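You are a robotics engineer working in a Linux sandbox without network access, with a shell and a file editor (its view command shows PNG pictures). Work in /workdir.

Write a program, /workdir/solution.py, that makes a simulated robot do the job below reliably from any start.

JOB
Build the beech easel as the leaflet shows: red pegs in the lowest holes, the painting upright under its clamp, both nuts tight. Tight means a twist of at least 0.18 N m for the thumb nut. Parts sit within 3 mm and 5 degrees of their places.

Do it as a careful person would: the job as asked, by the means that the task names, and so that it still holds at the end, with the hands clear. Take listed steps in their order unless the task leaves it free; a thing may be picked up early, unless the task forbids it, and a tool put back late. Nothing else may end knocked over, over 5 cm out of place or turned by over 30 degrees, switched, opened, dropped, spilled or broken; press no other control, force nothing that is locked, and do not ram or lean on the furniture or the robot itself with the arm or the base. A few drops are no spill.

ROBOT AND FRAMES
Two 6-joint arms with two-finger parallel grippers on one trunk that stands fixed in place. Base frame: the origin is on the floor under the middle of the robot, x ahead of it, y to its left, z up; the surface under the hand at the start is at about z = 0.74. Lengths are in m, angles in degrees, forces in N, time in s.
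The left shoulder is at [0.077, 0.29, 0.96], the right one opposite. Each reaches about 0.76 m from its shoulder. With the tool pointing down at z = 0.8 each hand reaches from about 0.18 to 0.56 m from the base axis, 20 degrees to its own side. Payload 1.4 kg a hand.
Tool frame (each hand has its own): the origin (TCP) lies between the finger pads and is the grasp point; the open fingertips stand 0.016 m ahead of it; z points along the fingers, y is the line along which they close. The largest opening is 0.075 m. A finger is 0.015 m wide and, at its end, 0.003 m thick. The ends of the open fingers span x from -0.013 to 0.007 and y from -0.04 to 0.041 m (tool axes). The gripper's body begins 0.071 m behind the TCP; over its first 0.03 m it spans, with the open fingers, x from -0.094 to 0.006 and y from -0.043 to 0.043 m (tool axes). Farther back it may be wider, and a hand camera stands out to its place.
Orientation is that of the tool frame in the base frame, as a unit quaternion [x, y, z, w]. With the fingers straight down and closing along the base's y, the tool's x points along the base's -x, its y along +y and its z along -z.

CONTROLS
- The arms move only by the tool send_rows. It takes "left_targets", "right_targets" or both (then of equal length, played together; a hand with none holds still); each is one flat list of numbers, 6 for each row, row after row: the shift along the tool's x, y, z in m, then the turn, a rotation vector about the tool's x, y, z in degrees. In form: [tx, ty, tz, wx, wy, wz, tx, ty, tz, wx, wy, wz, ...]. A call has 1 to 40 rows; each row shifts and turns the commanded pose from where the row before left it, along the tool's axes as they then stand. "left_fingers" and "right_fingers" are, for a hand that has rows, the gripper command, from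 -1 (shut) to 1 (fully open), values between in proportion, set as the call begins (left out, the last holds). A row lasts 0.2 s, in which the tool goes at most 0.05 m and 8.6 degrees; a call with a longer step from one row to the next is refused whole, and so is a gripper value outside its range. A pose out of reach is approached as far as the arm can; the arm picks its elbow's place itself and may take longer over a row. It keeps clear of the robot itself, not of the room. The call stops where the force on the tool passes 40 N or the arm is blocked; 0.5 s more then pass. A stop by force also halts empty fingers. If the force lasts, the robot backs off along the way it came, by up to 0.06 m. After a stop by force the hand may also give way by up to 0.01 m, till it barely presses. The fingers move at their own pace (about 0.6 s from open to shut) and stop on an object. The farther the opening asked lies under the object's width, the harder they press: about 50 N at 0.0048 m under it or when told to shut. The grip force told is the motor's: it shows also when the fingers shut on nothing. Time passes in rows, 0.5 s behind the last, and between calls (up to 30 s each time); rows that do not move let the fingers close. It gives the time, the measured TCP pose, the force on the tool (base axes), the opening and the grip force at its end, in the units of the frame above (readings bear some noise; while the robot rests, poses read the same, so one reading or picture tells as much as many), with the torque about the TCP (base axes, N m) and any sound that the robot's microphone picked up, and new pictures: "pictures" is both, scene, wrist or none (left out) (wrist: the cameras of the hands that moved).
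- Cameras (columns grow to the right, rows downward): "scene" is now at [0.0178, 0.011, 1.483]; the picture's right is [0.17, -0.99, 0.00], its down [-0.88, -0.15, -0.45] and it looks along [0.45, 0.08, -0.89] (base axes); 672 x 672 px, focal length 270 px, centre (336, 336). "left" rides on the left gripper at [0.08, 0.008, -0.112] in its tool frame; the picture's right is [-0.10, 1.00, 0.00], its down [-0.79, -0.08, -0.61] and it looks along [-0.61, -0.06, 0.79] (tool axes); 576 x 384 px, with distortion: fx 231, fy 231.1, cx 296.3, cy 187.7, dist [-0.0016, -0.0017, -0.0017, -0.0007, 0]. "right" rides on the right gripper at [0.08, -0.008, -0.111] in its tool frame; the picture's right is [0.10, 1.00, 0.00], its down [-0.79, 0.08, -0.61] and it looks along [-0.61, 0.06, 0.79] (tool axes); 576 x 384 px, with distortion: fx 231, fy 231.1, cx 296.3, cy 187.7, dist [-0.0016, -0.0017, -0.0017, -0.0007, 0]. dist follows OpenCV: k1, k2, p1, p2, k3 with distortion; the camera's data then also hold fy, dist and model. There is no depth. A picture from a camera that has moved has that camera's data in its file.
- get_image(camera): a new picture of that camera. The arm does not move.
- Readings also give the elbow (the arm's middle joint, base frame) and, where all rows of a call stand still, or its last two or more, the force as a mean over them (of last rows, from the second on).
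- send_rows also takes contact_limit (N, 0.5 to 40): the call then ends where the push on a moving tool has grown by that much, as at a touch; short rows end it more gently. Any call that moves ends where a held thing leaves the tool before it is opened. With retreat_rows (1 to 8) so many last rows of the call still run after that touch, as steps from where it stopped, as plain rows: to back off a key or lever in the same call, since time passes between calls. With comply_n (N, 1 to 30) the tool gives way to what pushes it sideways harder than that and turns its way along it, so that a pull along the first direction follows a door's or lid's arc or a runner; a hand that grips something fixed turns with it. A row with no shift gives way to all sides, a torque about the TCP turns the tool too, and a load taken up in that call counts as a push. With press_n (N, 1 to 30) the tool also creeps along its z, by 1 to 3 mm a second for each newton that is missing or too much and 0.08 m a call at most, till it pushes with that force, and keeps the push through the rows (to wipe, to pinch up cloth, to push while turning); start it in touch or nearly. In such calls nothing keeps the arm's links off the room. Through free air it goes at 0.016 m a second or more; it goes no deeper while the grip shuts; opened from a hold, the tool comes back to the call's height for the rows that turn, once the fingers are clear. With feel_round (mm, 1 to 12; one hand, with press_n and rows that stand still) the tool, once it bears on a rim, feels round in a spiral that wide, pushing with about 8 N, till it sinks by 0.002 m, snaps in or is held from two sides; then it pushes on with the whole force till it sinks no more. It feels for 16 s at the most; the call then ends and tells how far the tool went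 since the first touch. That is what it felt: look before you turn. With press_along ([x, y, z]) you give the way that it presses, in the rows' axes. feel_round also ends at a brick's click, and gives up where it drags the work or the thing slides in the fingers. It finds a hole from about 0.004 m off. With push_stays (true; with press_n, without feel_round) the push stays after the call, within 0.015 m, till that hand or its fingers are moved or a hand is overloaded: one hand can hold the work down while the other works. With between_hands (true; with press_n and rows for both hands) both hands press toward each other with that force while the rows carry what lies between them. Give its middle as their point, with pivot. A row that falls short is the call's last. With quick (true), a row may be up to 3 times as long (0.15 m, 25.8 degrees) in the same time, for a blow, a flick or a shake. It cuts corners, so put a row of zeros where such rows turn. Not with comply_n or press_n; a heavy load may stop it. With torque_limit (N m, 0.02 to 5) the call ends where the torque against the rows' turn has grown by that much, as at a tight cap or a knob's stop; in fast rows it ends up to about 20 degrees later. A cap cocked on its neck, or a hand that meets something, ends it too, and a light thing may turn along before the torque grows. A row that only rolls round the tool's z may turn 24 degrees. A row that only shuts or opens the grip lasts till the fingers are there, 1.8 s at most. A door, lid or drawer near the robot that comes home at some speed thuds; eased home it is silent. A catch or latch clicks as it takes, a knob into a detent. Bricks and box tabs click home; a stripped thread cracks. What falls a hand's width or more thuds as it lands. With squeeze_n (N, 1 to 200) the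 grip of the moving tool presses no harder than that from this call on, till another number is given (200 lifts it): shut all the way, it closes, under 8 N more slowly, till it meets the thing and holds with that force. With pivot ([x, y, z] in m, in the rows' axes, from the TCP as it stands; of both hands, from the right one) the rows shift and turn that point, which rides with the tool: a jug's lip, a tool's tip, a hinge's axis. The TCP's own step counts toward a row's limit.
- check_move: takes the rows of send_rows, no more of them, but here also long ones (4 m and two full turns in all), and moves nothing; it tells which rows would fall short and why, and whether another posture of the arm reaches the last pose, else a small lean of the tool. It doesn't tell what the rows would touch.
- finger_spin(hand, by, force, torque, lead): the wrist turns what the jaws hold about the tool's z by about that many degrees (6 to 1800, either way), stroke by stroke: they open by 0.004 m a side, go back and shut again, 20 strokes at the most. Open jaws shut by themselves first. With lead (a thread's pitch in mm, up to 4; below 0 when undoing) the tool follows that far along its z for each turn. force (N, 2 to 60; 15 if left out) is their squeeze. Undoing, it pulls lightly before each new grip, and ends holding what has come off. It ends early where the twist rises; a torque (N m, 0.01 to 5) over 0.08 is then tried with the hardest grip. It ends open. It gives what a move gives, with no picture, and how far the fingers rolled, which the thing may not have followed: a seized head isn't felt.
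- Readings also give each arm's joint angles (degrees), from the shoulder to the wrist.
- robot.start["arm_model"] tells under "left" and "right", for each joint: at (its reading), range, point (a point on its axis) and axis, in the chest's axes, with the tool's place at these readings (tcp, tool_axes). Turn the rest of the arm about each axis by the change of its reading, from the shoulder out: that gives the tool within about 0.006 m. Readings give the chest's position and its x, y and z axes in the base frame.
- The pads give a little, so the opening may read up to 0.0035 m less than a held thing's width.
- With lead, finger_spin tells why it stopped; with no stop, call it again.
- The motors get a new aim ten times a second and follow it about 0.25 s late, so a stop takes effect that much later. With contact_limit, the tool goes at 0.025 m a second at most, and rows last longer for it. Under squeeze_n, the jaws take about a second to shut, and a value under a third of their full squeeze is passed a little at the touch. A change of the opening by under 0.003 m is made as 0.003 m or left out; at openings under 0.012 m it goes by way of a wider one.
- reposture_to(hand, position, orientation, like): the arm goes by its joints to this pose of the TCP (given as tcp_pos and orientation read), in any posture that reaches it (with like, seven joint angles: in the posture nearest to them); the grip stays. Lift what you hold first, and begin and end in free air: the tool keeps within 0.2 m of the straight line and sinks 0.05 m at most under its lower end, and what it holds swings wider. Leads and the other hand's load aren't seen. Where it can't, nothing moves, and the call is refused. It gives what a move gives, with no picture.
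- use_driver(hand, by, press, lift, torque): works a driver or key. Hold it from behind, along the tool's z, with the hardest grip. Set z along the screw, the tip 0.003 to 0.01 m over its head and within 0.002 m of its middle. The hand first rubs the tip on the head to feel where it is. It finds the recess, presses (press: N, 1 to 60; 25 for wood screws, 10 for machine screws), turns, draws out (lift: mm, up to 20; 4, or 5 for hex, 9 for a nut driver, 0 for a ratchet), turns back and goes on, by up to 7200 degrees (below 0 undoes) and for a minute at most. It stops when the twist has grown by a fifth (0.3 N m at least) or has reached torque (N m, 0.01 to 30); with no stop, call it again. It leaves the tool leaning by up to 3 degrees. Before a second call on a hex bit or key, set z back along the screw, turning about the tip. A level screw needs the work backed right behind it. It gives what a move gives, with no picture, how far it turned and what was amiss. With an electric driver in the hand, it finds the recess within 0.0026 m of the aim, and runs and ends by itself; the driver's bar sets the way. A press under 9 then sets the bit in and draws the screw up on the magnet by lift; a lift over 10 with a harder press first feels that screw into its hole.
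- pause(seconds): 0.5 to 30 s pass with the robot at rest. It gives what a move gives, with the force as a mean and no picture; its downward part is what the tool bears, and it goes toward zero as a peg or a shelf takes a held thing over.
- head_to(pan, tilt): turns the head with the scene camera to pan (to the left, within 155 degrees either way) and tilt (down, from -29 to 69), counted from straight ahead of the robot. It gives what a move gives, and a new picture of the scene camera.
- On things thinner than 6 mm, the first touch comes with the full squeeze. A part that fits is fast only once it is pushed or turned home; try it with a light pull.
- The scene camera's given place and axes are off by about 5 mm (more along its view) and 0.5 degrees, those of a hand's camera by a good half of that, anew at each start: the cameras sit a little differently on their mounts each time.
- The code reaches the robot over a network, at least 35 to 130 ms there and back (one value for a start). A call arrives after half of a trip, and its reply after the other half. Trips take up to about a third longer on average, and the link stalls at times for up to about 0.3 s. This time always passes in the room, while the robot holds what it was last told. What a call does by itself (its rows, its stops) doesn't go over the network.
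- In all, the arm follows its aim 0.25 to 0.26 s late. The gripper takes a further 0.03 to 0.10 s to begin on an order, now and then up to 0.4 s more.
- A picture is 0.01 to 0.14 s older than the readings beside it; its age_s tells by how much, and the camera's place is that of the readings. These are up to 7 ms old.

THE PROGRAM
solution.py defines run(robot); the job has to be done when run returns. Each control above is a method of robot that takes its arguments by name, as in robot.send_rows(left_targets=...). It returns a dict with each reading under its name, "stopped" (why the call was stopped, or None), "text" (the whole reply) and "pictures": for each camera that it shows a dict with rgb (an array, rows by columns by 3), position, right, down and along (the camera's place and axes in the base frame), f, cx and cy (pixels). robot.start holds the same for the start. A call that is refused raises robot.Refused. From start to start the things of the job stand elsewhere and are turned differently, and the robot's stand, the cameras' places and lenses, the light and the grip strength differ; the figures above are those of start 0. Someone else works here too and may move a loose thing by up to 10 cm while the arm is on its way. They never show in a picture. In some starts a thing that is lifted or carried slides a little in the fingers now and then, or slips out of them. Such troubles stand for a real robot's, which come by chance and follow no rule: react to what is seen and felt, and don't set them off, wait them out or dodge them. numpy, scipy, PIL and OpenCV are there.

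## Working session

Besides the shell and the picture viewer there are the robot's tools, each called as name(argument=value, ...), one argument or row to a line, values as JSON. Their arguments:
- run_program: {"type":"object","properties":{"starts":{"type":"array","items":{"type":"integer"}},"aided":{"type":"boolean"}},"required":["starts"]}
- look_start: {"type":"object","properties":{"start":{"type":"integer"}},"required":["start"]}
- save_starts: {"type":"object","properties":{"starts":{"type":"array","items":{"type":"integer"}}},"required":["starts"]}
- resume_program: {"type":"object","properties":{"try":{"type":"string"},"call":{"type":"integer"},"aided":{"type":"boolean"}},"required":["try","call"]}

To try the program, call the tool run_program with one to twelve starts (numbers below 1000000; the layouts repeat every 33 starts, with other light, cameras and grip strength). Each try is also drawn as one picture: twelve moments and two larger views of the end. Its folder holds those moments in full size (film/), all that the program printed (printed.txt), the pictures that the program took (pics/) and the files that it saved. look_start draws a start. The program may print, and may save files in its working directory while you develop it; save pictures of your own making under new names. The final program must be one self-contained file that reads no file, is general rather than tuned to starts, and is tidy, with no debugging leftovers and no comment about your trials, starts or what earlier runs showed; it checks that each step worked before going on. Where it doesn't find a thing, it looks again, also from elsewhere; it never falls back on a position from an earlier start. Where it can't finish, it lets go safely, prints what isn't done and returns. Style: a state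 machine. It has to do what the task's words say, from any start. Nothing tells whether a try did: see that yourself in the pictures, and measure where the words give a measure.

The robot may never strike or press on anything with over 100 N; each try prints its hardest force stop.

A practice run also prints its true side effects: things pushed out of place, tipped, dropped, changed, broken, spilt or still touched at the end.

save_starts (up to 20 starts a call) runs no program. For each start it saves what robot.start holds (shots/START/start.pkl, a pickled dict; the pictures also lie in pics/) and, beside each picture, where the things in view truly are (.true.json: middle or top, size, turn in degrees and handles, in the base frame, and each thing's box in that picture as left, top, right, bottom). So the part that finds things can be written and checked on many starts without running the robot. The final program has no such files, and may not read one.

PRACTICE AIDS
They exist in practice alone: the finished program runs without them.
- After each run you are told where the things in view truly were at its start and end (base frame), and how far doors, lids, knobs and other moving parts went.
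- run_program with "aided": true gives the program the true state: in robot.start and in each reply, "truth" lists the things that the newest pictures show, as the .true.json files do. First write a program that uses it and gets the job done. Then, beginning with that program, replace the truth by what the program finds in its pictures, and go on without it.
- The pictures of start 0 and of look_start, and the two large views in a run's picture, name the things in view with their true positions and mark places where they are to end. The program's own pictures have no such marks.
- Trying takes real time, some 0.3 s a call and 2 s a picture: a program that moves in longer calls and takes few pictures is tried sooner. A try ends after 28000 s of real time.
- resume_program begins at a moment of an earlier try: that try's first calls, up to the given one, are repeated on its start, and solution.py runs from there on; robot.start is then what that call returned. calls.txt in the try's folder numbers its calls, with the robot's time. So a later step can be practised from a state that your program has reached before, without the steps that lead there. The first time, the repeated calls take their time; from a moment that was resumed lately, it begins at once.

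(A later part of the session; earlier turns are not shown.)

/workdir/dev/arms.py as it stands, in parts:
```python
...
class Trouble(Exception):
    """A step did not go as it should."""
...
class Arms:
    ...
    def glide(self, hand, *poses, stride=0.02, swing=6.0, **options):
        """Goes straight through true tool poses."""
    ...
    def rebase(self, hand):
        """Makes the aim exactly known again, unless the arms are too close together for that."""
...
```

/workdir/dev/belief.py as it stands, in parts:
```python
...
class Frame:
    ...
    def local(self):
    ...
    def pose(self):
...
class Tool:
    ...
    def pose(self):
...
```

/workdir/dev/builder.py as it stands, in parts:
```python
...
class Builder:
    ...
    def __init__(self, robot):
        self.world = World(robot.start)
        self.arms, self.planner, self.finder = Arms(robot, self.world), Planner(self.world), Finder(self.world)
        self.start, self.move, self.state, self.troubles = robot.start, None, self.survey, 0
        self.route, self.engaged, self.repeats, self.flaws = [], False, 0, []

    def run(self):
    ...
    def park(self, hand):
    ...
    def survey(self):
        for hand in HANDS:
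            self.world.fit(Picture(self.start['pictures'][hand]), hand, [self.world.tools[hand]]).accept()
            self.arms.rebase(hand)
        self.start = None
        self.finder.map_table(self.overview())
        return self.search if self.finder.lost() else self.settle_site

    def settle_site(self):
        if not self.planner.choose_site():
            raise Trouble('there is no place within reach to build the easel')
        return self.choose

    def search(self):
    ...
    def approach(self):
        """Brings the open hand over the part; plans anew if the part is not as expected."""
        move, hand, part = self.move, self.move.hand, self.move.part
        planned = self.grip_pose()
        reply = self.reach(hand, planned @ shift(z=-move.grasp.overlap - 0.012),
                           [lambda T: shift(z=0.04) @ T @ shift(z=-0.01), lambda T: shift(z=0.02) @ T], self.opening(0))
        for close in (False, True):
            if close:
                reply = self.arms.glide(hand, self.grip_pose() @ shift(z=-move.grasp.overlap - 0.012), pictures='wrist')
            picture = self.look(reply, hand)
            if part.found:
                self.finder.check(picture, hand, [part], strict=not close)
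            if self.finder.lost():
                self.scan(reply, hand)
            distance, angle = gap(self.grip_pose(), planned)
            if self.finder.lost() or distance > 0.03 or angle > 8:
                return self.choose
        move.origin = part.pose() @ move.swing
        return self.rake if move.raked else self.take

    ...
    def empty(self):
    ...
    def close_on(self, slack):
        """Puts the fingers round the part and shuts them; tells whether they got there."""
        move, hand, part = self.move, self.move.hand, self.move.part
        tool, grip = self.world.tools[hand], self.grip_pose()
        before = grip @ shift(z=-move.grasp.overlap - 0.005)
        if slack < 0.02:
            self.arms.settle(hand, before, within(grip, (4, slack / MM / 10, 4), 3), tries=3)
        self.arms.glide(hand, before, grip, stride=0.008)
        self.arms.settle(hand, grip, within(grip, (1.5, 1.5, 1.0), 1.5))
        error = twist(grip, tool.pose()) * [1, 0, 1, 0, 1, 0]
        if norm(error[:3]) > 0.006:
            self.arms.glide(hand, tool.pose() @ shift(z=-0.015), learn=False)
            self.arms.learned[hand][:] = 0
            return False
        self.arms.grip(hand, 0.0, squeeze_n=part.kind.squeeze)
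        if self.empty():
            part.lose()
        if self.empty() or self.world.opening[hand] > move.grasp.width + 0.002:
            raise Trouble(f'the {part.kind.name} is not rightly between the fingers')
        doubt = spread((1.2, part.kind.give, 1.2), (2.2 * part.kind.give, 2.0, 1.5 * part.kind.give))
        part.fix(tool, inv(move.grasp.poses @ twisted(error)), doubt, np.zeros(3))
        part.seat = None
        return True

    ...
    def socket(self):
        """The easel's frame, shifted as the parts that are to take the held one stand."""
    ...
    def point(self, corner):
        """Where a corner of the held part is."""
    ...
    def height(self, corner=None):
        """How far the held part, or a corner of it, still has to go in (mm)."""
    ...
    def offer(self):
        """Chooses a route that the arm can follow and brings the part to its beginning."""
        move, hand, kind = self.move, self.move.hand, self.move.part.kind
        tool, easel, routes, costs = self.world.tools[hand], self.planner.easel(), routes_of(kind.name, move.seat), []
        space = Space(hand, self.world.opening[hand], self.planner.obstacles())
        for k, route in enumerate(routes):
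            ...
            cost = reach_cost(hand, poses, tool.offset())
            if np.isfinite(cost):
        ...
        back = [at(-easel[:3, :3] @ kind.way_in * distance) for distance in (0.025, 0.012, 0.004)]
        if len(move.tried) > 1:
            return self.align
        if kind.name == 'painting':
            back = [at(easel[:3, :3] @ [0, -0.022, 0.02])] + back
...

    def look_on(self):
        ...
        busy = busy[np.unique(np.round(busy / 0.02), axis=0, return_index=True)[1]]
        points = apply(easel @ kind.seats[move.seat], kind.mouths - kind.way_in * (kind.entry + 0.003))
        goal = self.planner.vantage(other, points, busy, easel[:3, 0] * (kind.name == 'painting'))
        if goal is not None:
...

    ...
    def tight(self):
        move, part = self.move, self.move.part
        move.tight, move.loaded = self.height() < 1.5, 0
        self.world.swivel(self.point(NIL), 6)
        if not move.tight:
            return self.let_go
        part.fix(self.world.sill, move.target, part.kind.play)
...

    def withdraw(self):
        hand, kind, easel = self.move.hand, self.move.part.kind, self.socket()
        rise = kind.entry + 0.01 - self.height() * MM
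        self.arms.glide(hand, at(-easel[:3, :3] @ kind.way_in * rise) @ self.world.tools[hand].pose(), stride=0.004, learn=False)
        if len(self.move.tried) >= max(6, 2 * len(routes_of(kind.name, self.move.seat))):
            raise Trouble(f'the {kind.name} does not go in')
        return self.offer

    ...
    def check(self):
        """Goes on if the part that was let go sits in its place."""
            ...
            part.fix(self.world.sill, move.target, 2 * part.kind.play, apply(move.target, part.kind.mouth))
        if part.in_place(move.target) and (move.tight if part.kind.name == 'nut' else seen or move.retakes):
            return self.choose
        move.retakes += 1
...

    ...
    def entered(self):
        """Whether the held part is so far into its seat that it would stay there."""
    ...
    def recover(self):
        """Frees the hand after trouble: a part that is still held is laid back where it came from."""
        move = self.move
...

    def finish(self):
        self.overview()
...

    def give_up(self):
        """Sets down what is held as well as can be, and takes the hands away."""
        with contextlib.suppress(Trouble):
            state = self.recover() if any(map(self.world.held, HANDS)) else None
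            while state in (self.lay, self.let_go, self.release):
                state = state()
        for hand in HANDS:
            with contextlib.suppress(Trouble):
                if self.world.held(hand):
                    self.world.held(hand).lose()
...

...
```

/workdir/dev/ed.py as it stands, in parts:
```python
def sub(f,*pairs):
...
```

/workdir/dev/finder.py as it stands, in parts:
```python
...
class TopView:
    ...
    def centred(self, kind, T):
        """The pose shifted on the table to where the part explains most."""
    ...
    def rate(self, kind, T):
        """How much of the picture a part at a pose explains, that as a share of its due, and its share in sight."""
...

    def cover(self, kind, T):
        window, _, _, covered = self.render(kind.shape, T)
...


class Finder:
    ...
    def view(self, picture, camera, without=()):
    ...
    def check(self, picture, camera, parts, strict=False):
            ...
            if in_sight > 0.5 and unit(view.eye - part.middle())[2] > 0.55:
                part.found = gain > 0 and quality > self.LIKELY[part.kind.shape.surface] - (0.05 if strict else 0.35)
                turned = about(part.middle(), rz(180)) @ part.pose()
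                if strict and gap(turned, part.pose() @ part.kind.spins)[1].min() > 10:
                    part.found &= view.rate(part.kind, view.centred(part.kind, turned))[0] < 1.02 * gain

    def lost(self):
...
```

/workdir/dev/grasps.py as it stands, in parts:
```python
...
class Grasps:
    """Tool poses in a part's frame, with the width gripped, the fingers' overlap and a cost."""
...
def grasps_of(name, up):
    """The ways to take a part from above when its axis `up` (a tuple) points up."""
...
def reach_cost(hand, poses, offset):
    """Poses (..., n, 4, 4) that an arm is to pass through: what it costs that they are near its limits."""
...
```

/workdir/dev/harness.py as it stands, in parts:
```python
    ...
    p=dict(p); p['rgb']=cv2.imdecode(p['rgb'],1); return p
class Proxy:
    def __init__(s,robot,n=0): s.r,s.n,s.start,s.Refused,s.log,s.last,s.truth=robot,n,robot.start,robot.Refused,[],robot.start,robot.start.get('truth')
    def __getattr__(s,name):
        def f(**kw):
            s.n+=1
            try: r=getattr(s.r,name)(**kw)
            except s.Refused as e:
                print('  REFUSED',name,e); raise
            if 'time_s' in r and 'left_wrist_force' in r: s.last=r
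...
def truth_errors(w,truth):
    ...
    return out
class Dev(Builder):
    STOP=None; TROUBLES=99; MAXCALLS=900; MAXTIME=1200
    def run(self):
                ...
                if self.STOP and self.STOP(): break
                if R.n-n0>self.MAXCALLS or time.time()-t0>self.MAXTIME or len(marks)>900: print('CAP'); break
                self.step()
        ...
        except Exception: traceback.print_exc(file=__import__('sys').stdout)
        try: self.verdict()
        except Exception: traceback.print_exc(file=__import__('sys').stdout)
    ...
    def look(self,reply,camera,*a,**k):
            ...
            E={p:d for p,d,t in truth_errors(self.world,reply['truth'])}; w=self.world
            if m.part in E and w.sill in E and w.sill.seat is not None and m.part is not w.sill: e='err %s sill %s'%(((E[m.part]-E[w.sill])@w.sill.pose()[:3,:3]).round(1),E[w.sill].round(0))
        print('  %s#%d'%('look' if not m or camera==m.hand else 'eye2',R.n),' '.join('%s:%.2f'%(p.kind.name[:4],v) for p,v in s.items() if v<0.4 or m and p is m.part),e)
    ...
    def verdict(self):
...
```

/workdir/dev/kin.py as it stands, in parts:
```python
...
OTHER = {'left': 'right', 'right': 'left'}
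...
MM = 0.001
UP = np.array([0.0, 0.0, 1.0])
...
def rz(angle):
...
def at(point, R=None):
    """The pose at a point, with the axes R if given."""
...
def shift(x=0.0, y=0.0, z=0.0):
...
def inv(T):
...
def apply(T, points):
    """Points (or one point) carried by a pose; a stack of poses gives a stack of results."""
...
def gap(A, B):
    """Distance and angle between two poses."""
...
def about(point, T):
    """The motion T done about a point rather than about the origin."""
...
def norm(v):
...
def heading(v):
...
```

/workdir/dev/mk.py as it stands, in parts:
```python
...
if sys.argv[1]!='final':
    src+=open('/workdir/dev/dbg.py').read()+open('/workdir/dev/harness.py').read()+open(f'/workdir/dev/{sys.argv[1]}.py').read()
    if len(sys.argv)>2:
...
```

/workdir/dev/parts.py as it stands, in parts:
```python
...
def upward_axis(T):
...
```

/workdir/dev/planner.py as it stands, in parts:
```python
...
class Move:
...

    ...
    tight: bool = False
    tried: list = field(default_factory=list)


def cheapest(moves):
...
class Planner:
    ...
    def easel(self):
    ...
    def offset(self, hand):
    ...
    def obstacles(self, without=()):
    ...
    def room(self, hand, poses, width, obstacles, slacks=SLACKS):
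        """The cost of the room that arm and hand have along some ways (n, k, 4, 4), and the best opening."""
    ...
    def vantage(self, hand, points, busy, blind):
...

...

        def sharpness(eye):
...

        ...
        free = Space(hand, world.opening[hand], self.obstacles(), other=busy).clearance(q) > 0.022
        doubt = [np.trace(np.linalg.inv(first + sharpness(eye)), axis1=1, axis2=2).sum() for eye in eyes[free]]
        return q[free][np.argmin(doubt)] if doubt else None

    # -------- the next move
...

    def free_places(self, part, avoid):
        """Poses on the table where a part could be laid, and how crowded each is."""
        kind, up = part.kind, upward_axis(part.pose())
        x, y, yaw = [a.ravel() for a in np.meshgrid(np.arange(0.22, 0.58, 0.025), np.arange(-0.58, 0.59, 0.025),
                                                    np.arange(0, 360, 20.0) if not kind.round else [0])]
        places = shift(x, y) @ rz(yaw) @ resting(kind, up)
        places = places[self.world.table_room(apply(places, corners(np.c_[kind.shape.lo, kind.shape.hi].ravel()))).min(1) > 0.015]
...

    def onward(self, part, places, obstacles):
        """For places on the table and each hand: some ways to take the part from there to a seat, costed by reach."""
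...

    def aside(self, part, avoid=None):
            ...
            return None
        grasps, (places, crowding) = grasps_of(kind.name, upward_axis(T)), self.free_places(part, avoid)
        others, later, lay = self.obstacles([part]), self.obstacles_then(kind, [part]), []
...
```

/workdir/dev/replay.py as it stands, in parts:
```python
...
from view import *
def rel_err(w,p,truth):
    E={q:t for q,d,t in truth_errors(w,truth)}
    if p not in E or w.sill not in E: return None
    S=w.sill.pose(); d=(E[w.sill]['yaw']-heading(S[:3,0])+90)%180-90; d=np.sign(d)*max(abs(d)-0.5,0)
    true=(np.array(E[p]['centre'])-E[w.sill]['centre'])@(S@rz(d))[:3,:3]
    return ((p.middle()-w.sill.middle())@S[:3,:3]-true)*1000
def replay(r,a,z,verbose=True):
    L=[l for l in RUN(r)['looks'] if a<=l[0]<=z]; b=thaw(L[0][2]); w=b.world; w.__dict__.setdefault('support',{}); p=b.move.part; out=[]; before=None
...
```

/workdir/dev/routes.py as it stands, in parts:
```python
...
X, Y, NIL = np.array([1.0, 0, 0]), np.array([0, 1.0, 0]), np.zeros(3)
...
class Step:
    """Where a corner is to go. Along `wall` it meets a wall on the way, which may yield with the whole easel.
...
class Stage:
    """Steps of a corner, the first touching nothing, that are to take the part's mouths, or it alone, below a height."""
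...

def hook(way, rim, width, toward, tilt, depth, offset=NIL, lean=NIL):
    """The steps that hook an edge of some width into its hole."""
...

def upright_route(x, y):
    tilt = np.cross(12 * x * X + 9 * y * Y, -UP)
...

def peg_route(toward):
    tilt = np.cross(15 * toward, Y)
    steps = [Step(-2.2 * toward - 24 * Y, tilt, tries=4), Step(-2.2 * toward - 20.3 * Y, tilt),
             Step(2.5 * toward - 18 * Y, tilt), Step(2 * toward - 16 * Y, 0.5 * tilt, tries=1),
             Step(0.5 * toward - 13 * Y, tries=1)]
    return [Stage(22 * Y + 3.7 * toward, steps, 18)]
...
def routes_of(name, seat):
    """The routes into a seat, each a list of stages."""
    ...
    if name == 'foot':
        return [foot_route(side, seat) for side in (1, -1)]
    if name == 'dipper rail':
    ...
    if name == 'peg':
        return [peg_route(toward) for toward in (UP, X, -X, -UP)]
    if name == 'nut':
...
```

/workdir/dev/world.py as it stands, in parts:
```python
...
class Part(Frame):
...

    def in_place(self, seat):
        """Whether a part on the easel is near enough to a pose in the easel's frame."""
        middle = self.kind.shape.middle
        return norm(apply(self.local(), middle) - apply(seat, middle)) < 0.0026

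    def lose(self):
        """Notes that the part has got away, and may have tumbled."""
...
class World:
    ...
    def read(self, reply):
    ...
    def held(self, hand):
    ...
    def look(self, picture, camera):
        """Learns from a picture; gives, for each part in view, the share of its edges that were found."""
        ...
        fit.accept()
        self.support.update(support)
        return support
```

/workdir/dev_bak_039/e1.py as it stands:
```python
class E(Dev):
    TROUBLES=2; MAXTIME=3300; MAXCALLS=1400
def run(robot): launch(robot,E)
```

View /tmp/a.png

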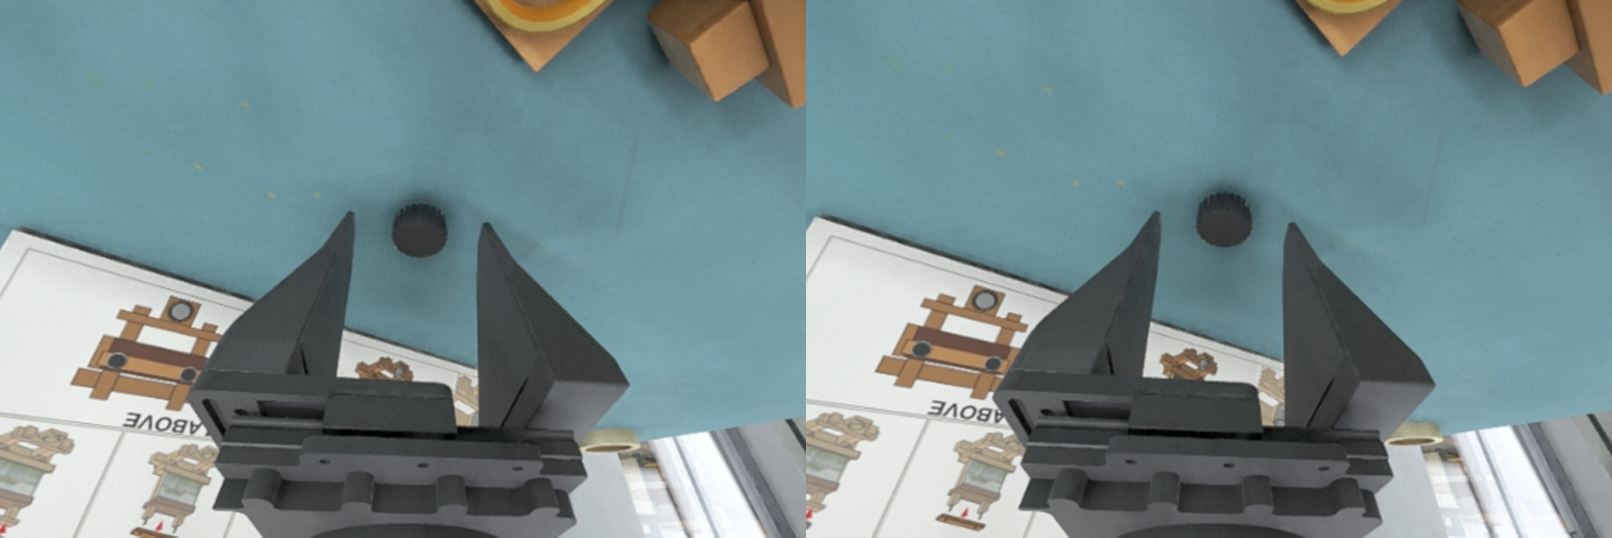

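```bash
cd /workdir/dev; cp -r /workdir/dev /tmp/dev_bak_039; python3 - <<'E'
from ed import sub
s=open('routes.py').read()
a=s.index('def hook('); b=s.index('def upright_route')
s=s[:a]+'''def hook(rim, width, toward, tilt, depth, offset=NIL, lean=NIL):
    """The steps that hook an edge of some width into its slot: it is set on the rim and slid on till it drops in."""
    dip, roll = width * math.sin(math.radians(tilt)), np.cross(UP, toward * tilt)
    return [Step(offset - 3.5 * toward + UP * (rim + 3), lean + roll),
            Step(offset - 3.5 * toward + UP * (rim - dip - 1.5), lean + roll),
            Step(offset + 5 * toward + UP * (rim - dip - 3), lean + roll, toward),
            Step(offset + 2.5 * toward + UP * (rim - depth), lean + 0.6 * roll, toward)]


def foot_route(side):
    across = hook(28, 24, side * X, 7, 9, 5 * Y, -10 * X) + [Step((1.2 * side, 5, 17), -8 * X, tries=1)]
    along = [Step((0, 4, 15.5), -5 * X), Step((0, 3, 12), -5 * X, tries=1), Step((0, -6, 10.5), -4 * X, -Y),
             Step((0, -1, 5), tries=1)]
    return [Stage(np.array([12 * side, 38.7, 0]), across, 23.5), Stage(np.array([0, 38.7, 0]), along, 10.5)]


def rail_route(side):
    def step(x, z, roll, **options):
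        return Step((side * x, -6, z), -side * roll * Y, **options)

    corner = np.array([-43.4 * side, 0, 0])
    near = [step(-3.5, 30.5, 7.5), step(-3.5, 23, 7.5), step(5, 21.5, 7.5, wall=side * X), step(2.5, 18.5, 5.5, wall=side * X)]
    far = [step(0, 19.5, 6), step(-5, 19, 6), step(-5, 16, 1, tries=1, squeeze=10), step(7, 15, 0, tries=3),
           step(6, 13, -4, tries=1), step(0, 14, -4, tries=1)]
    back = hook(12.2, 16, Y, 10, 7.5) + [Step((0, 1.2, 3), tries=1)]
    return [Stage(corner, near, 22.8, alone=True), Stage(corner, far, 20), Stage(np.array([0, 8, 12.3]), back, 8)]


'''+s[b:]
open('routes.py','w').write(s)
sub('routes.py','foot_route(side, seat) for','foot_route(side) for',
'''def peg_route(toward):
    tilt = np.cross(15 * toward, Y)
    steps = [Step(-2.2 * toward - 24 * Y, tilt, tries=4), Step(-2.2 * toward - 20.3 * Y, tilt),
             Step(2.5 * toward - 18 * Y, tilt), Step(2 * toward - 16 * Y, 0.5 * tilt, tries=1),
''','''def peg_route(toward, stroke):
    tilt, across = np.cross(15 * toward, Y), stroke * toward
    steps = [Step(-across - 24 * Y, tilt, tries=4), Step(-across - 20.3 * Y, tilt),
             Step(1.2 * across - 18 * Y, tilt), Step(across - 16 * Y, 0.5 * tilt, tries=1),
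''','[peg_route(toward) for toward in (UP, X, -X, -UP)]','[peg_route(toward, stroke) for stroke in (2.2, 3.5) for toward in (UP, X, -X, -UP)]')

sub('world.py','''    def in_place(self, seat):
        """Whether a part on the easel is near enough to a pose in the easel's frame."""
        middle = self.kind.shape.middle
        return norm(apply(self.local(), middle) - apply(seat, middle)) < 0.0026

''','',
'''        self.support.update(support)
''','''        self.support = support
''')
sub('finder.py','''                part.found = gain > 0 and quality > self.LIKELY[part.kind.shape.surface] - (0.05 if strict else 0.35)
                turned = about(part.middle(), rz(180)) @ part.pose()
                if strict and gap(turned, part.pose() @ part.kind.spins)[1].min() > 10:
                    part.found &= view.rate(part.kind, view.centred(part.kind, turned))[0] < 1.02 * gain
''','''                least = self.LIKELY[part.kind.shape.surface] - (0.05 if strict else 0.35)
                part.found = gain > 0 and quality > least or self.world.support.get(part, 0) > 0.65
                part.found &= not (strict and view.turned_round(part.kind, part.pose()))
''','''    def cover(self, kind, T):''','''    def turned_round(self, kind, T):
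        """Whether a part explains the picture better when it lies in the same place the other way round."""
        turned = about(apply(T, kind.shape.middle), rz(180)) @ T
        if gap(turned, T @ kind.spins)[1].min() < 10:
            return False
        turned = self.centred(kind, turned)
        return self.cover(kind, turned)[self.cover(kind, T)].mean() > 0.6 and self.rate(kind, turned)[0] > 1.02 * self.rate(kind, T)[0]

    def cover(self, kind, T):''')

sub('planner.py','''    tried: list = field(default_factory=list)
''','''    tried: list = field(default_factory=list)
    shunned: list = field(default_factory=list)
''',
'''        doubt = [np.trace(np.linalg.inv(first + sharpness(eye)), axis1=1, axis2=2).sum() for eye in eyes[free]]
''','''        doubt = [np.trace(np.linalg.inv(first + sharpness(eye)), axis1=1, axis2=2).sum()
                 * (1 + (norm(eye - world.cameras[hand].pose()[:3, 3]) < 0.06)) for eye in eyes[free]]
''',
'''    def free_places(self, part, avoid):
        """Poses on the table where a part could be laid, and how crowded each is."""
        kind, up = part.kind, upward_axis(part.pose())
        x, y, yaw = [a.ravel() for a in np.meshgrid(np.arange(0.22, 0.58, 0.025), np.arange(-0.58, 0.59, 0.025),
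                                                    np.arange(0, 360, 20.0) if not kind.round else [0])]
''','''    def free_places(self, part, up, avoid=None):
        """Poses on the table where a part could be laid with an axis up, and how crowded each is."""
        kind = part.kind
        x, y, yaw = [a.ravel() for a in np.meshgrid(np.arange(0.22, 0.58, 0.025), np.arange(-0.58, 0.59, 0.025),
                                                    np.arange(0, 360, 90.0 if kind.round and up[2] else 20.0))]
''',
'''grasps, (places, crowding) = grasps_of(kind.name, upward_axis(T)), self.free_places(part, avoid)''',
'''grasps, (places, crowding) = grasps_of(kind.name, upward_axis(T)), self.free_places(part, upward_axis(T), avoid)''',
'''    def onward(self, part, places, obstacles):''','''    def put_down(self, move):
        """A free place on the table for a held part, away from those that did not work, or None."""
        part, hand = move.part, move.hand
        places, crowding = self.free_places(part, upward_axis(move.origin))
        ways = self.ways(places, Grasps(inv(part.local()), 0.0, move.grasp.overlap, 0.0))
        cost = reach_cost(hand, ways, self.offset(hand)) + crowding + 5 * norm(places[:, :3, 3] - move.origin[:3, 3])
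        cost += sum(5.0 * (norm(places[:, :3, 3] - T[:3, 3]) < 0.06) for T in move.shunned)
        some = np.argsort(cost)[:min(150, np.isfinite(cost).sum())]
        if len(some):
            cost = cost[some] + self.room(hand, ways[some], np.full(len(some), move.grasp.width), self.obstacles(), self.SLACKS[1:2])[0]
            return places[some[cost.argmin()]] if np.isfinite(cost).any() else None

    def onward(self, part, places, obstacles):''')

sub('builder.py',
'''        self.route, self.engaged, self.repeats, self.flaws = [], False, 0, []
''','''        self.route, self.engaged, self.repeats, self.replans, self.flaws = [], False, 0, 0, []
''',
'''                self.finder.check(picture, hand, [part], strict=not close)
''','''                self.finder.check(picture, hand, [part], strict=not close and self.replans < 2)
''',
'''            if self.finder.lost() or distance > 0.03 or angle > 8:
                return self.choose
        move.origin = part.pose() @ move.swing
''','''            if not part.found or distance > 0.03 or angle > 8:
                self.replans += 1
                if self.replans % 5 == 0:
                    raise Trouble(f'the {part.kind.name} is not where it seems to be')
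                return self.choose
        if self.finder.lost() and self.replans < 2:
            self.replans += 1
            return self.search
        move.origin, self.replans = part.pose() @ move.swing, 0
''',
'''        self.arms.glide(hand, before, grip, stride=0.008)
''','''        self.arms.glide(hand, before, grip @ shift(z=-0.003), stride=0.008)
''',
'''        if len(move.tried) > 1:
            return self.align
''','''        if len(move.tried) > 1:
            return self.look_on if len(move.tried) % 2 else self.align
''',
'''        points = apply(easel @ kind.seats[move.seat], kind.mouths - kind.way_in * (kind.entry + 0.003))
''','''        points = np.vstack([apply(easel @ kind.seats[move.seat], kind.mouths - kind.way_in * (kind.entry + 0.003)),
                            self.point(kind.mouths / MM + 3 * kind.way_in)])
''',
'''        rise = kind.entry + 0.01 - self.height() * MM
        self.arms.glide(hand, at(-easel[:3, :3] @ kind.way_in * rise) @ self.world.tools[hand].pose(), stride=0.004, learn=False)
        if len(self.move.tried) >= max(6, 2 * len(routes_of(kind.name, self.move.seat))):
''','''        rise = kind.entry + (0.022 if kind.name == 'peg' else 0.01) - self.height() * MM
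        self.arms.glide(hand, at(-easel[:3, :3] @ kind.way_in * rise) @ self.world.tools[hand].pose(), stride=0.004, learn=False)
        if len(self.move.tried) >= min(len(routes_of(kind.name, self.move.seat)) + 5, 9):
''',
'''        move, part = self.move, self.move.part
        if move.watched:
            self.look(self.arms.robot.get_image(camera=OTHER[move.hand]), OTHER[move.hand])
        seen = self.world.support.get(part, 1) > 0.2
''','''        move, part, support = self.move, self.move.part, self.world.support
        if move.watched:
            self.look(self.arms.robot.get_image(camera=OTHER[move.hand]), OTHER[move.hand])
        seen = self.world.support.get(part, support.get(part, 1)) > 0.2
''',
'''        if part.in_place(move.target) and (move.tight if part.kind.name == 'nut' else seen or move.retakes):
''','''        in_place = norm(self.offset(self.socket(), part.kind.mouths / MM)).max() < 2.4
        if in_place and (move.tight if part.kind.name == 'nut' else seen or move.retakes):
''',
'''        """Frees the hand after trouble: a part that is still held is laid back where it came from."""''',
'''        """Frees the hand after trouble: a part that is still held is laid on the table."""''',
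'''        self.arms.rebase(hand)
        if self.world.held(hand) and self.entered():
            return self.let_go
        if self.world.held(hand) and not self.empty():
            self.planner.failed.append((hand, move.origin @ move.grasp.poses))
            back = -self.planner.easel()[:3, :3] @ part.kind.way_in if move.tried else UP
            self.look(self.arms.glide(hand, at(0.02 * back) @ tool.pose(), stride=0.004, pictures='wrist'), hand)
            move.target, move.seat, move.slack, move.tried = move.origin, None, (move.slack[0],) * 2, []
            return self.lay
''','''        with contextlib.suppress(Trouble):
            self.park(OTHER[hand])
        move.watched = False
        self.arms.rebase(hand)
        if self.world.held(hand) and not self.empty():
            return self.let_go if self.entered() else self.put_down
''',
'''    def finish(self):''','''    def put_down(self):
        move, hand = self.move, self.move.hand
        if move.tried:
            back, move.tried = -self.planner.easel()[:3, :3] @ move.part.kind.way_in, []
            self.look(self.arms.glide(hand, at(0.015 * back) @ self.world.tools[hand].pose(), stride=0.004, pictures='wrist'), hand)
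        if move.seat is None:
            move.shunned.append(move.target)
        place = self.planner.put_down(move)
        if place is None:
            raise Trouble(f'there is no place to put the {move.part.kind.name} down')
        move.target, move.seat, move.slack = place, None, (move.slack[0], Planner.SLACKS[1])
        return self.lay

    def finish(self):''',
'while state in (self.lay, self.let_go, self.release):','while state in (self.put_down, self.lay, self.let_go, self.release):')

sub('harness.py','''            s.n+=1
            try: r=getattr(s.r,name)(**kw)
''','''            s.n+=1; t0=time.time()
            try: r=getattr(s.r,name)(**kw); k='pic' if r.get('pictures') else 'call'; WALL[k]=WALL.get(k,0)+time.time()-t0
''','class Proxy:','WALL={}\nclass Proxy:',
"        try: self.verdict()","        print('WALL %.0f cpu %.0f'%(time.time()-t0,time.process_time()),{k:int(v) for k,v in WALL.items()})\n        try: self.verdict()",
"len(marks)>900","len(marks)>1400",
'''            if m.part in E and w.sill in E and w.sill.seat is not None and m.part is not w.sill: e='err %s sill %s'%(((E[m.part]-E[w.sill])@w.sill.pose()[:3,:3]).round(1),E[w.sill].round(0))''',
'''            if m.part in E and w.sill in E and w.sill.seat is not None and m.part is not w.sill: e='err %s sill %s'%(rel_err(w,m.part,reply['truth']).round(1),E[w.sill].round(0))''',
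'class Dev(Builder):','''def rel_err(w,p,truth):
    E={q:t for q,d,t in truth_errors(w,truth)}
    if p not in E or w.sill not in E: return None
    S=w.sill.pose(); d=(E[w.sill]['yaw']-heading(S[:3,0])+90)%180-90; d=np.sign(d)*max(abs(d)-0.5,0)
    true=(np.array(E[p]['centre'])-E[w.sill]['centre'])@(S@rz(d))[:3,:3]
    return ((p.middle()-w.sill.middle())@S[:3,:3]-true)*1000
class Dev(Builder):''')
E
grep -n "def point" -A4 builder.py; cat t_plan.py | head -60
```

```text
251:    def point(self, corner):
252-        """Where a corner of the held part is."""
253-        move = self.move
254-        return apply(move.part.pose() @ inv(move.target) @ move.part.kind.seats[move.seat], corner * MM)
255-
import os; os.environ['MODS']='head kin shapes parts eye belief space world grasps routes planner dbg'
from lib import *
import time,sys,lay,pickle
os.chdir('/workdir')
TAB=pickle.load(open('dev/tables.pkl','rb'))
def setup(s):
    st=pickle.load(open(f'shots/{s}/start.pkl','rb'))
    w=World(st); truth=lay.things(s); from_truth(w,truth)
    x0,x1,y0,y1=TAB[s]
    w.table=np.min([MAP[...,0]-x0,x0+0.68-MAP[...,0],MAP[...,1]-y0,y1-MAP[...,1]],0)
    lf=[t for t in truth if t['name']=='leaflet']
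    c,yaw=(lf[0]['centre'],lf[0]['yaw']) if lf else ([max(x0+0.55,0.72),-0.06,0],-90)
    w.furniture.add(shift(c[0],c[1],TABLE_Z)@rz(yaw),np.array([[[-0.21,0.21],[-0.097,0.097],[0,0.09]],[[-0.21,0.21],[-0.045,0.097],[0.09,0.18]],[[-0.21,0.21],[0.007,0.097],[0.18,0.265]]]),'leaflet')
    for p in w.parts:
        if not p.found: p.lay(shift(0.3,-0.55)@resting(p.kind,upward_axis(p.kind.rest)),on_table(1,1))
    return w
def dry(s,seed=None):
    w=setup(s); P=Planner(w); t=time.time(); rng=np.random.default_rng(seed)
    ok=P.choose_site(); ts=time.time()-t
    if not ok: print(s,'NO SITE'); return
    if seed is not None:
        for h in HANDS: w.belief.mean[w.tools[h].steady]=rng.normal(0,1,6)*np.radians([1.2,1.5,2,3,2,2])
    log=[]; T0=time.time()
    for kind in KINDS.values():
        n=0
        while P.open_seats(kind):
            t=time.time(); m=P.next_move(kind); dt=time.time()-t; n+=1
            if m is None or n>12:
                p=next(p for p in w.parts if p.kind is kind and p.loose()); seat=P.open_seats(kind)[0]
                log.append('FAIL %s%s'%(kind.name,p.middle()[:2].round(2)))
                p.fix(None,P.site@kind.seats[seat],on_table(1,1)); p.seat=seat; continue
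            if m.seat is None: m.part.lay(m.target,on_table(1,1)); m.part.moves+=1; log.append('(%s%s%s)'%(m.part.kind.name[:2],m.hand[0].upper(),' rake' if m.raked else ' tw' if not m.part.kind.round and gap(m.swing,SAME)[1]>1 else ''))
            else:
                m.part.fix(None,P.easel()@m.target,on_table(1,1)); m.part.seat=m.seat; log.append('%s%s%.0f'%(kind.name[:2],m.hand[0].upper(),m.cost))
                if kind.name=='sill': w.sill.fix(None,P.site,on_table(1,1))
                if kind.name=='foot' and seed is not None:
                    D=about(w.sill.middle(),rz(rng.normal(0,1.5)))@shift(*rng.normal(0,0.005,2))
                    for p in w.parts:
                        if p.seat is not None: p.fix(None,D@p.pose(),on_table(1,1))
            if dt>8: log[-1]+='[%.0fs]'%dt
    print(s,'site',P.site[:2,3].round(2),heading(P.site[:3,1]).round(),'%.0f+%.0fs'%(ts,time.time()-T0),len(log),' '.join(log),flush=True)
if __name__=='__main__':
    for s in sys.argv[1:]: dry(*map(int,s.split(':')))
```

```bash
cd /workdir; ls dev; wc -l dev/*.py; cat dev/e1.py; cat dev/mk.py
```

```text
arms.py
belief.py
builder.py
crop.py
dbg.py
dims.json
e1.py
e10.py
e2.py
e3.py
e4.py
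e5.py
e6.py
e7.py
e8.py
e9.py
ed.py
eye.py
finder.py
grasps.py
harness.py
head.py
kin.py
lay.py
lib.py
mk.py
old
parts.py
planner.py
q.py
replay.py
routes.py
shapes.py
show.sh
sm.py
space.py
t_col.py
t_find.py
t_fit.py
t_fit2.py
t_k.py
t_lag.py
t_lag2.py
t_lag3.py
t_lag4.py
t_plan.py
t_site.py
t_transit.py
t_x.py
tables.pkl
view.py
world.py
   176 dev/arms.py
   193 dev/belief.py
   577 dev/builder.py
    14 dev/crop.py
    22 dev/dbg.py
     3 dev/e1.py
    33 dev/e10.py
    20 dev/e2.py
    71 dev/e3.py
    69 dev/e4.py
    93 dev/e5.py
    18 dev/e6.py
    17 dev/e7.py
    17 dev/e8.py
    29 dev/e9.py
     6 dev/ed.py
   149 dev/eye.py
   276 dev/finder.py
   116 dev/grasps.py
   144 dev/harness.py
    13 dev/head.py
   155 dev/kin.py
    32 dev/lay.py
     6 dev/lib.py
    12 dev/mk.py
   165 dev/parts.py
   433 dev/planner.py
     5 dev/q.py
    26 dev/replay.py
   123 dev/routes.py
   139 dev/shapes.py
    17 dev/sm.py
   190 dev/space.py
    33 dev/t_col.py
    46 dev/t_find.py
    27 dev/t_fit.py
     8 dev/t_fit2.py
    19 dev/t_k.py
    23 dev/t_lag.py
    13 dev/t_lag2.py
    10 dev/t_lag3.py
    17 dev/t_lag4.py
    43 dev/t_plan.py
    16 dev/t_site.py
    16 dev/t_transit.py
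     7 dev/t_x.py
    22 dev/view.py
   139 dev/world.py
  3798 total
class E(Dev):
    TROUBLES=5; MAXTIME=3600; MAXCALLS=1600
def run(robot): launch(robot,E)
"""mk.py EXP [run call state]: builds solution.py from the modules, the harness and an experiment file."""
import sys,pickle,base64
MODS='head kin shapes parts eye belief space world finder grasps routes planner arms builder'.split()
import os
src=''.join(open(f'/workdir/dev/{m}.py').read() for m in MODS if os.path.exists(f'/workdir/dev/{m}.py'))
if sys.argv[1]!='final':
    src+=open('/workdir/dev/dbg.py').read()+open('/workdir/dev/harness.py').read()+open(f'/workdir/dev/{sys.argv[1]}.py').read()
    if len(sys.argv)>2:
        marks=pickle.load(open(f'/workdir/runs/{sys.argv[2]}/log.pkl','rb'))['marks']
        keys=[k for k in marks if k[0]==int(sys.argv[3]) and (len(sys.argv)<5 or k[1]==sys.argv[4])]
        print(keys[0]); src+='\nRESUME=(%d,%r)\n'%(keys[0][0],base64.b64encode(marks[keys[0]]))
open('/workdir/solution.py','w').write(src)
```

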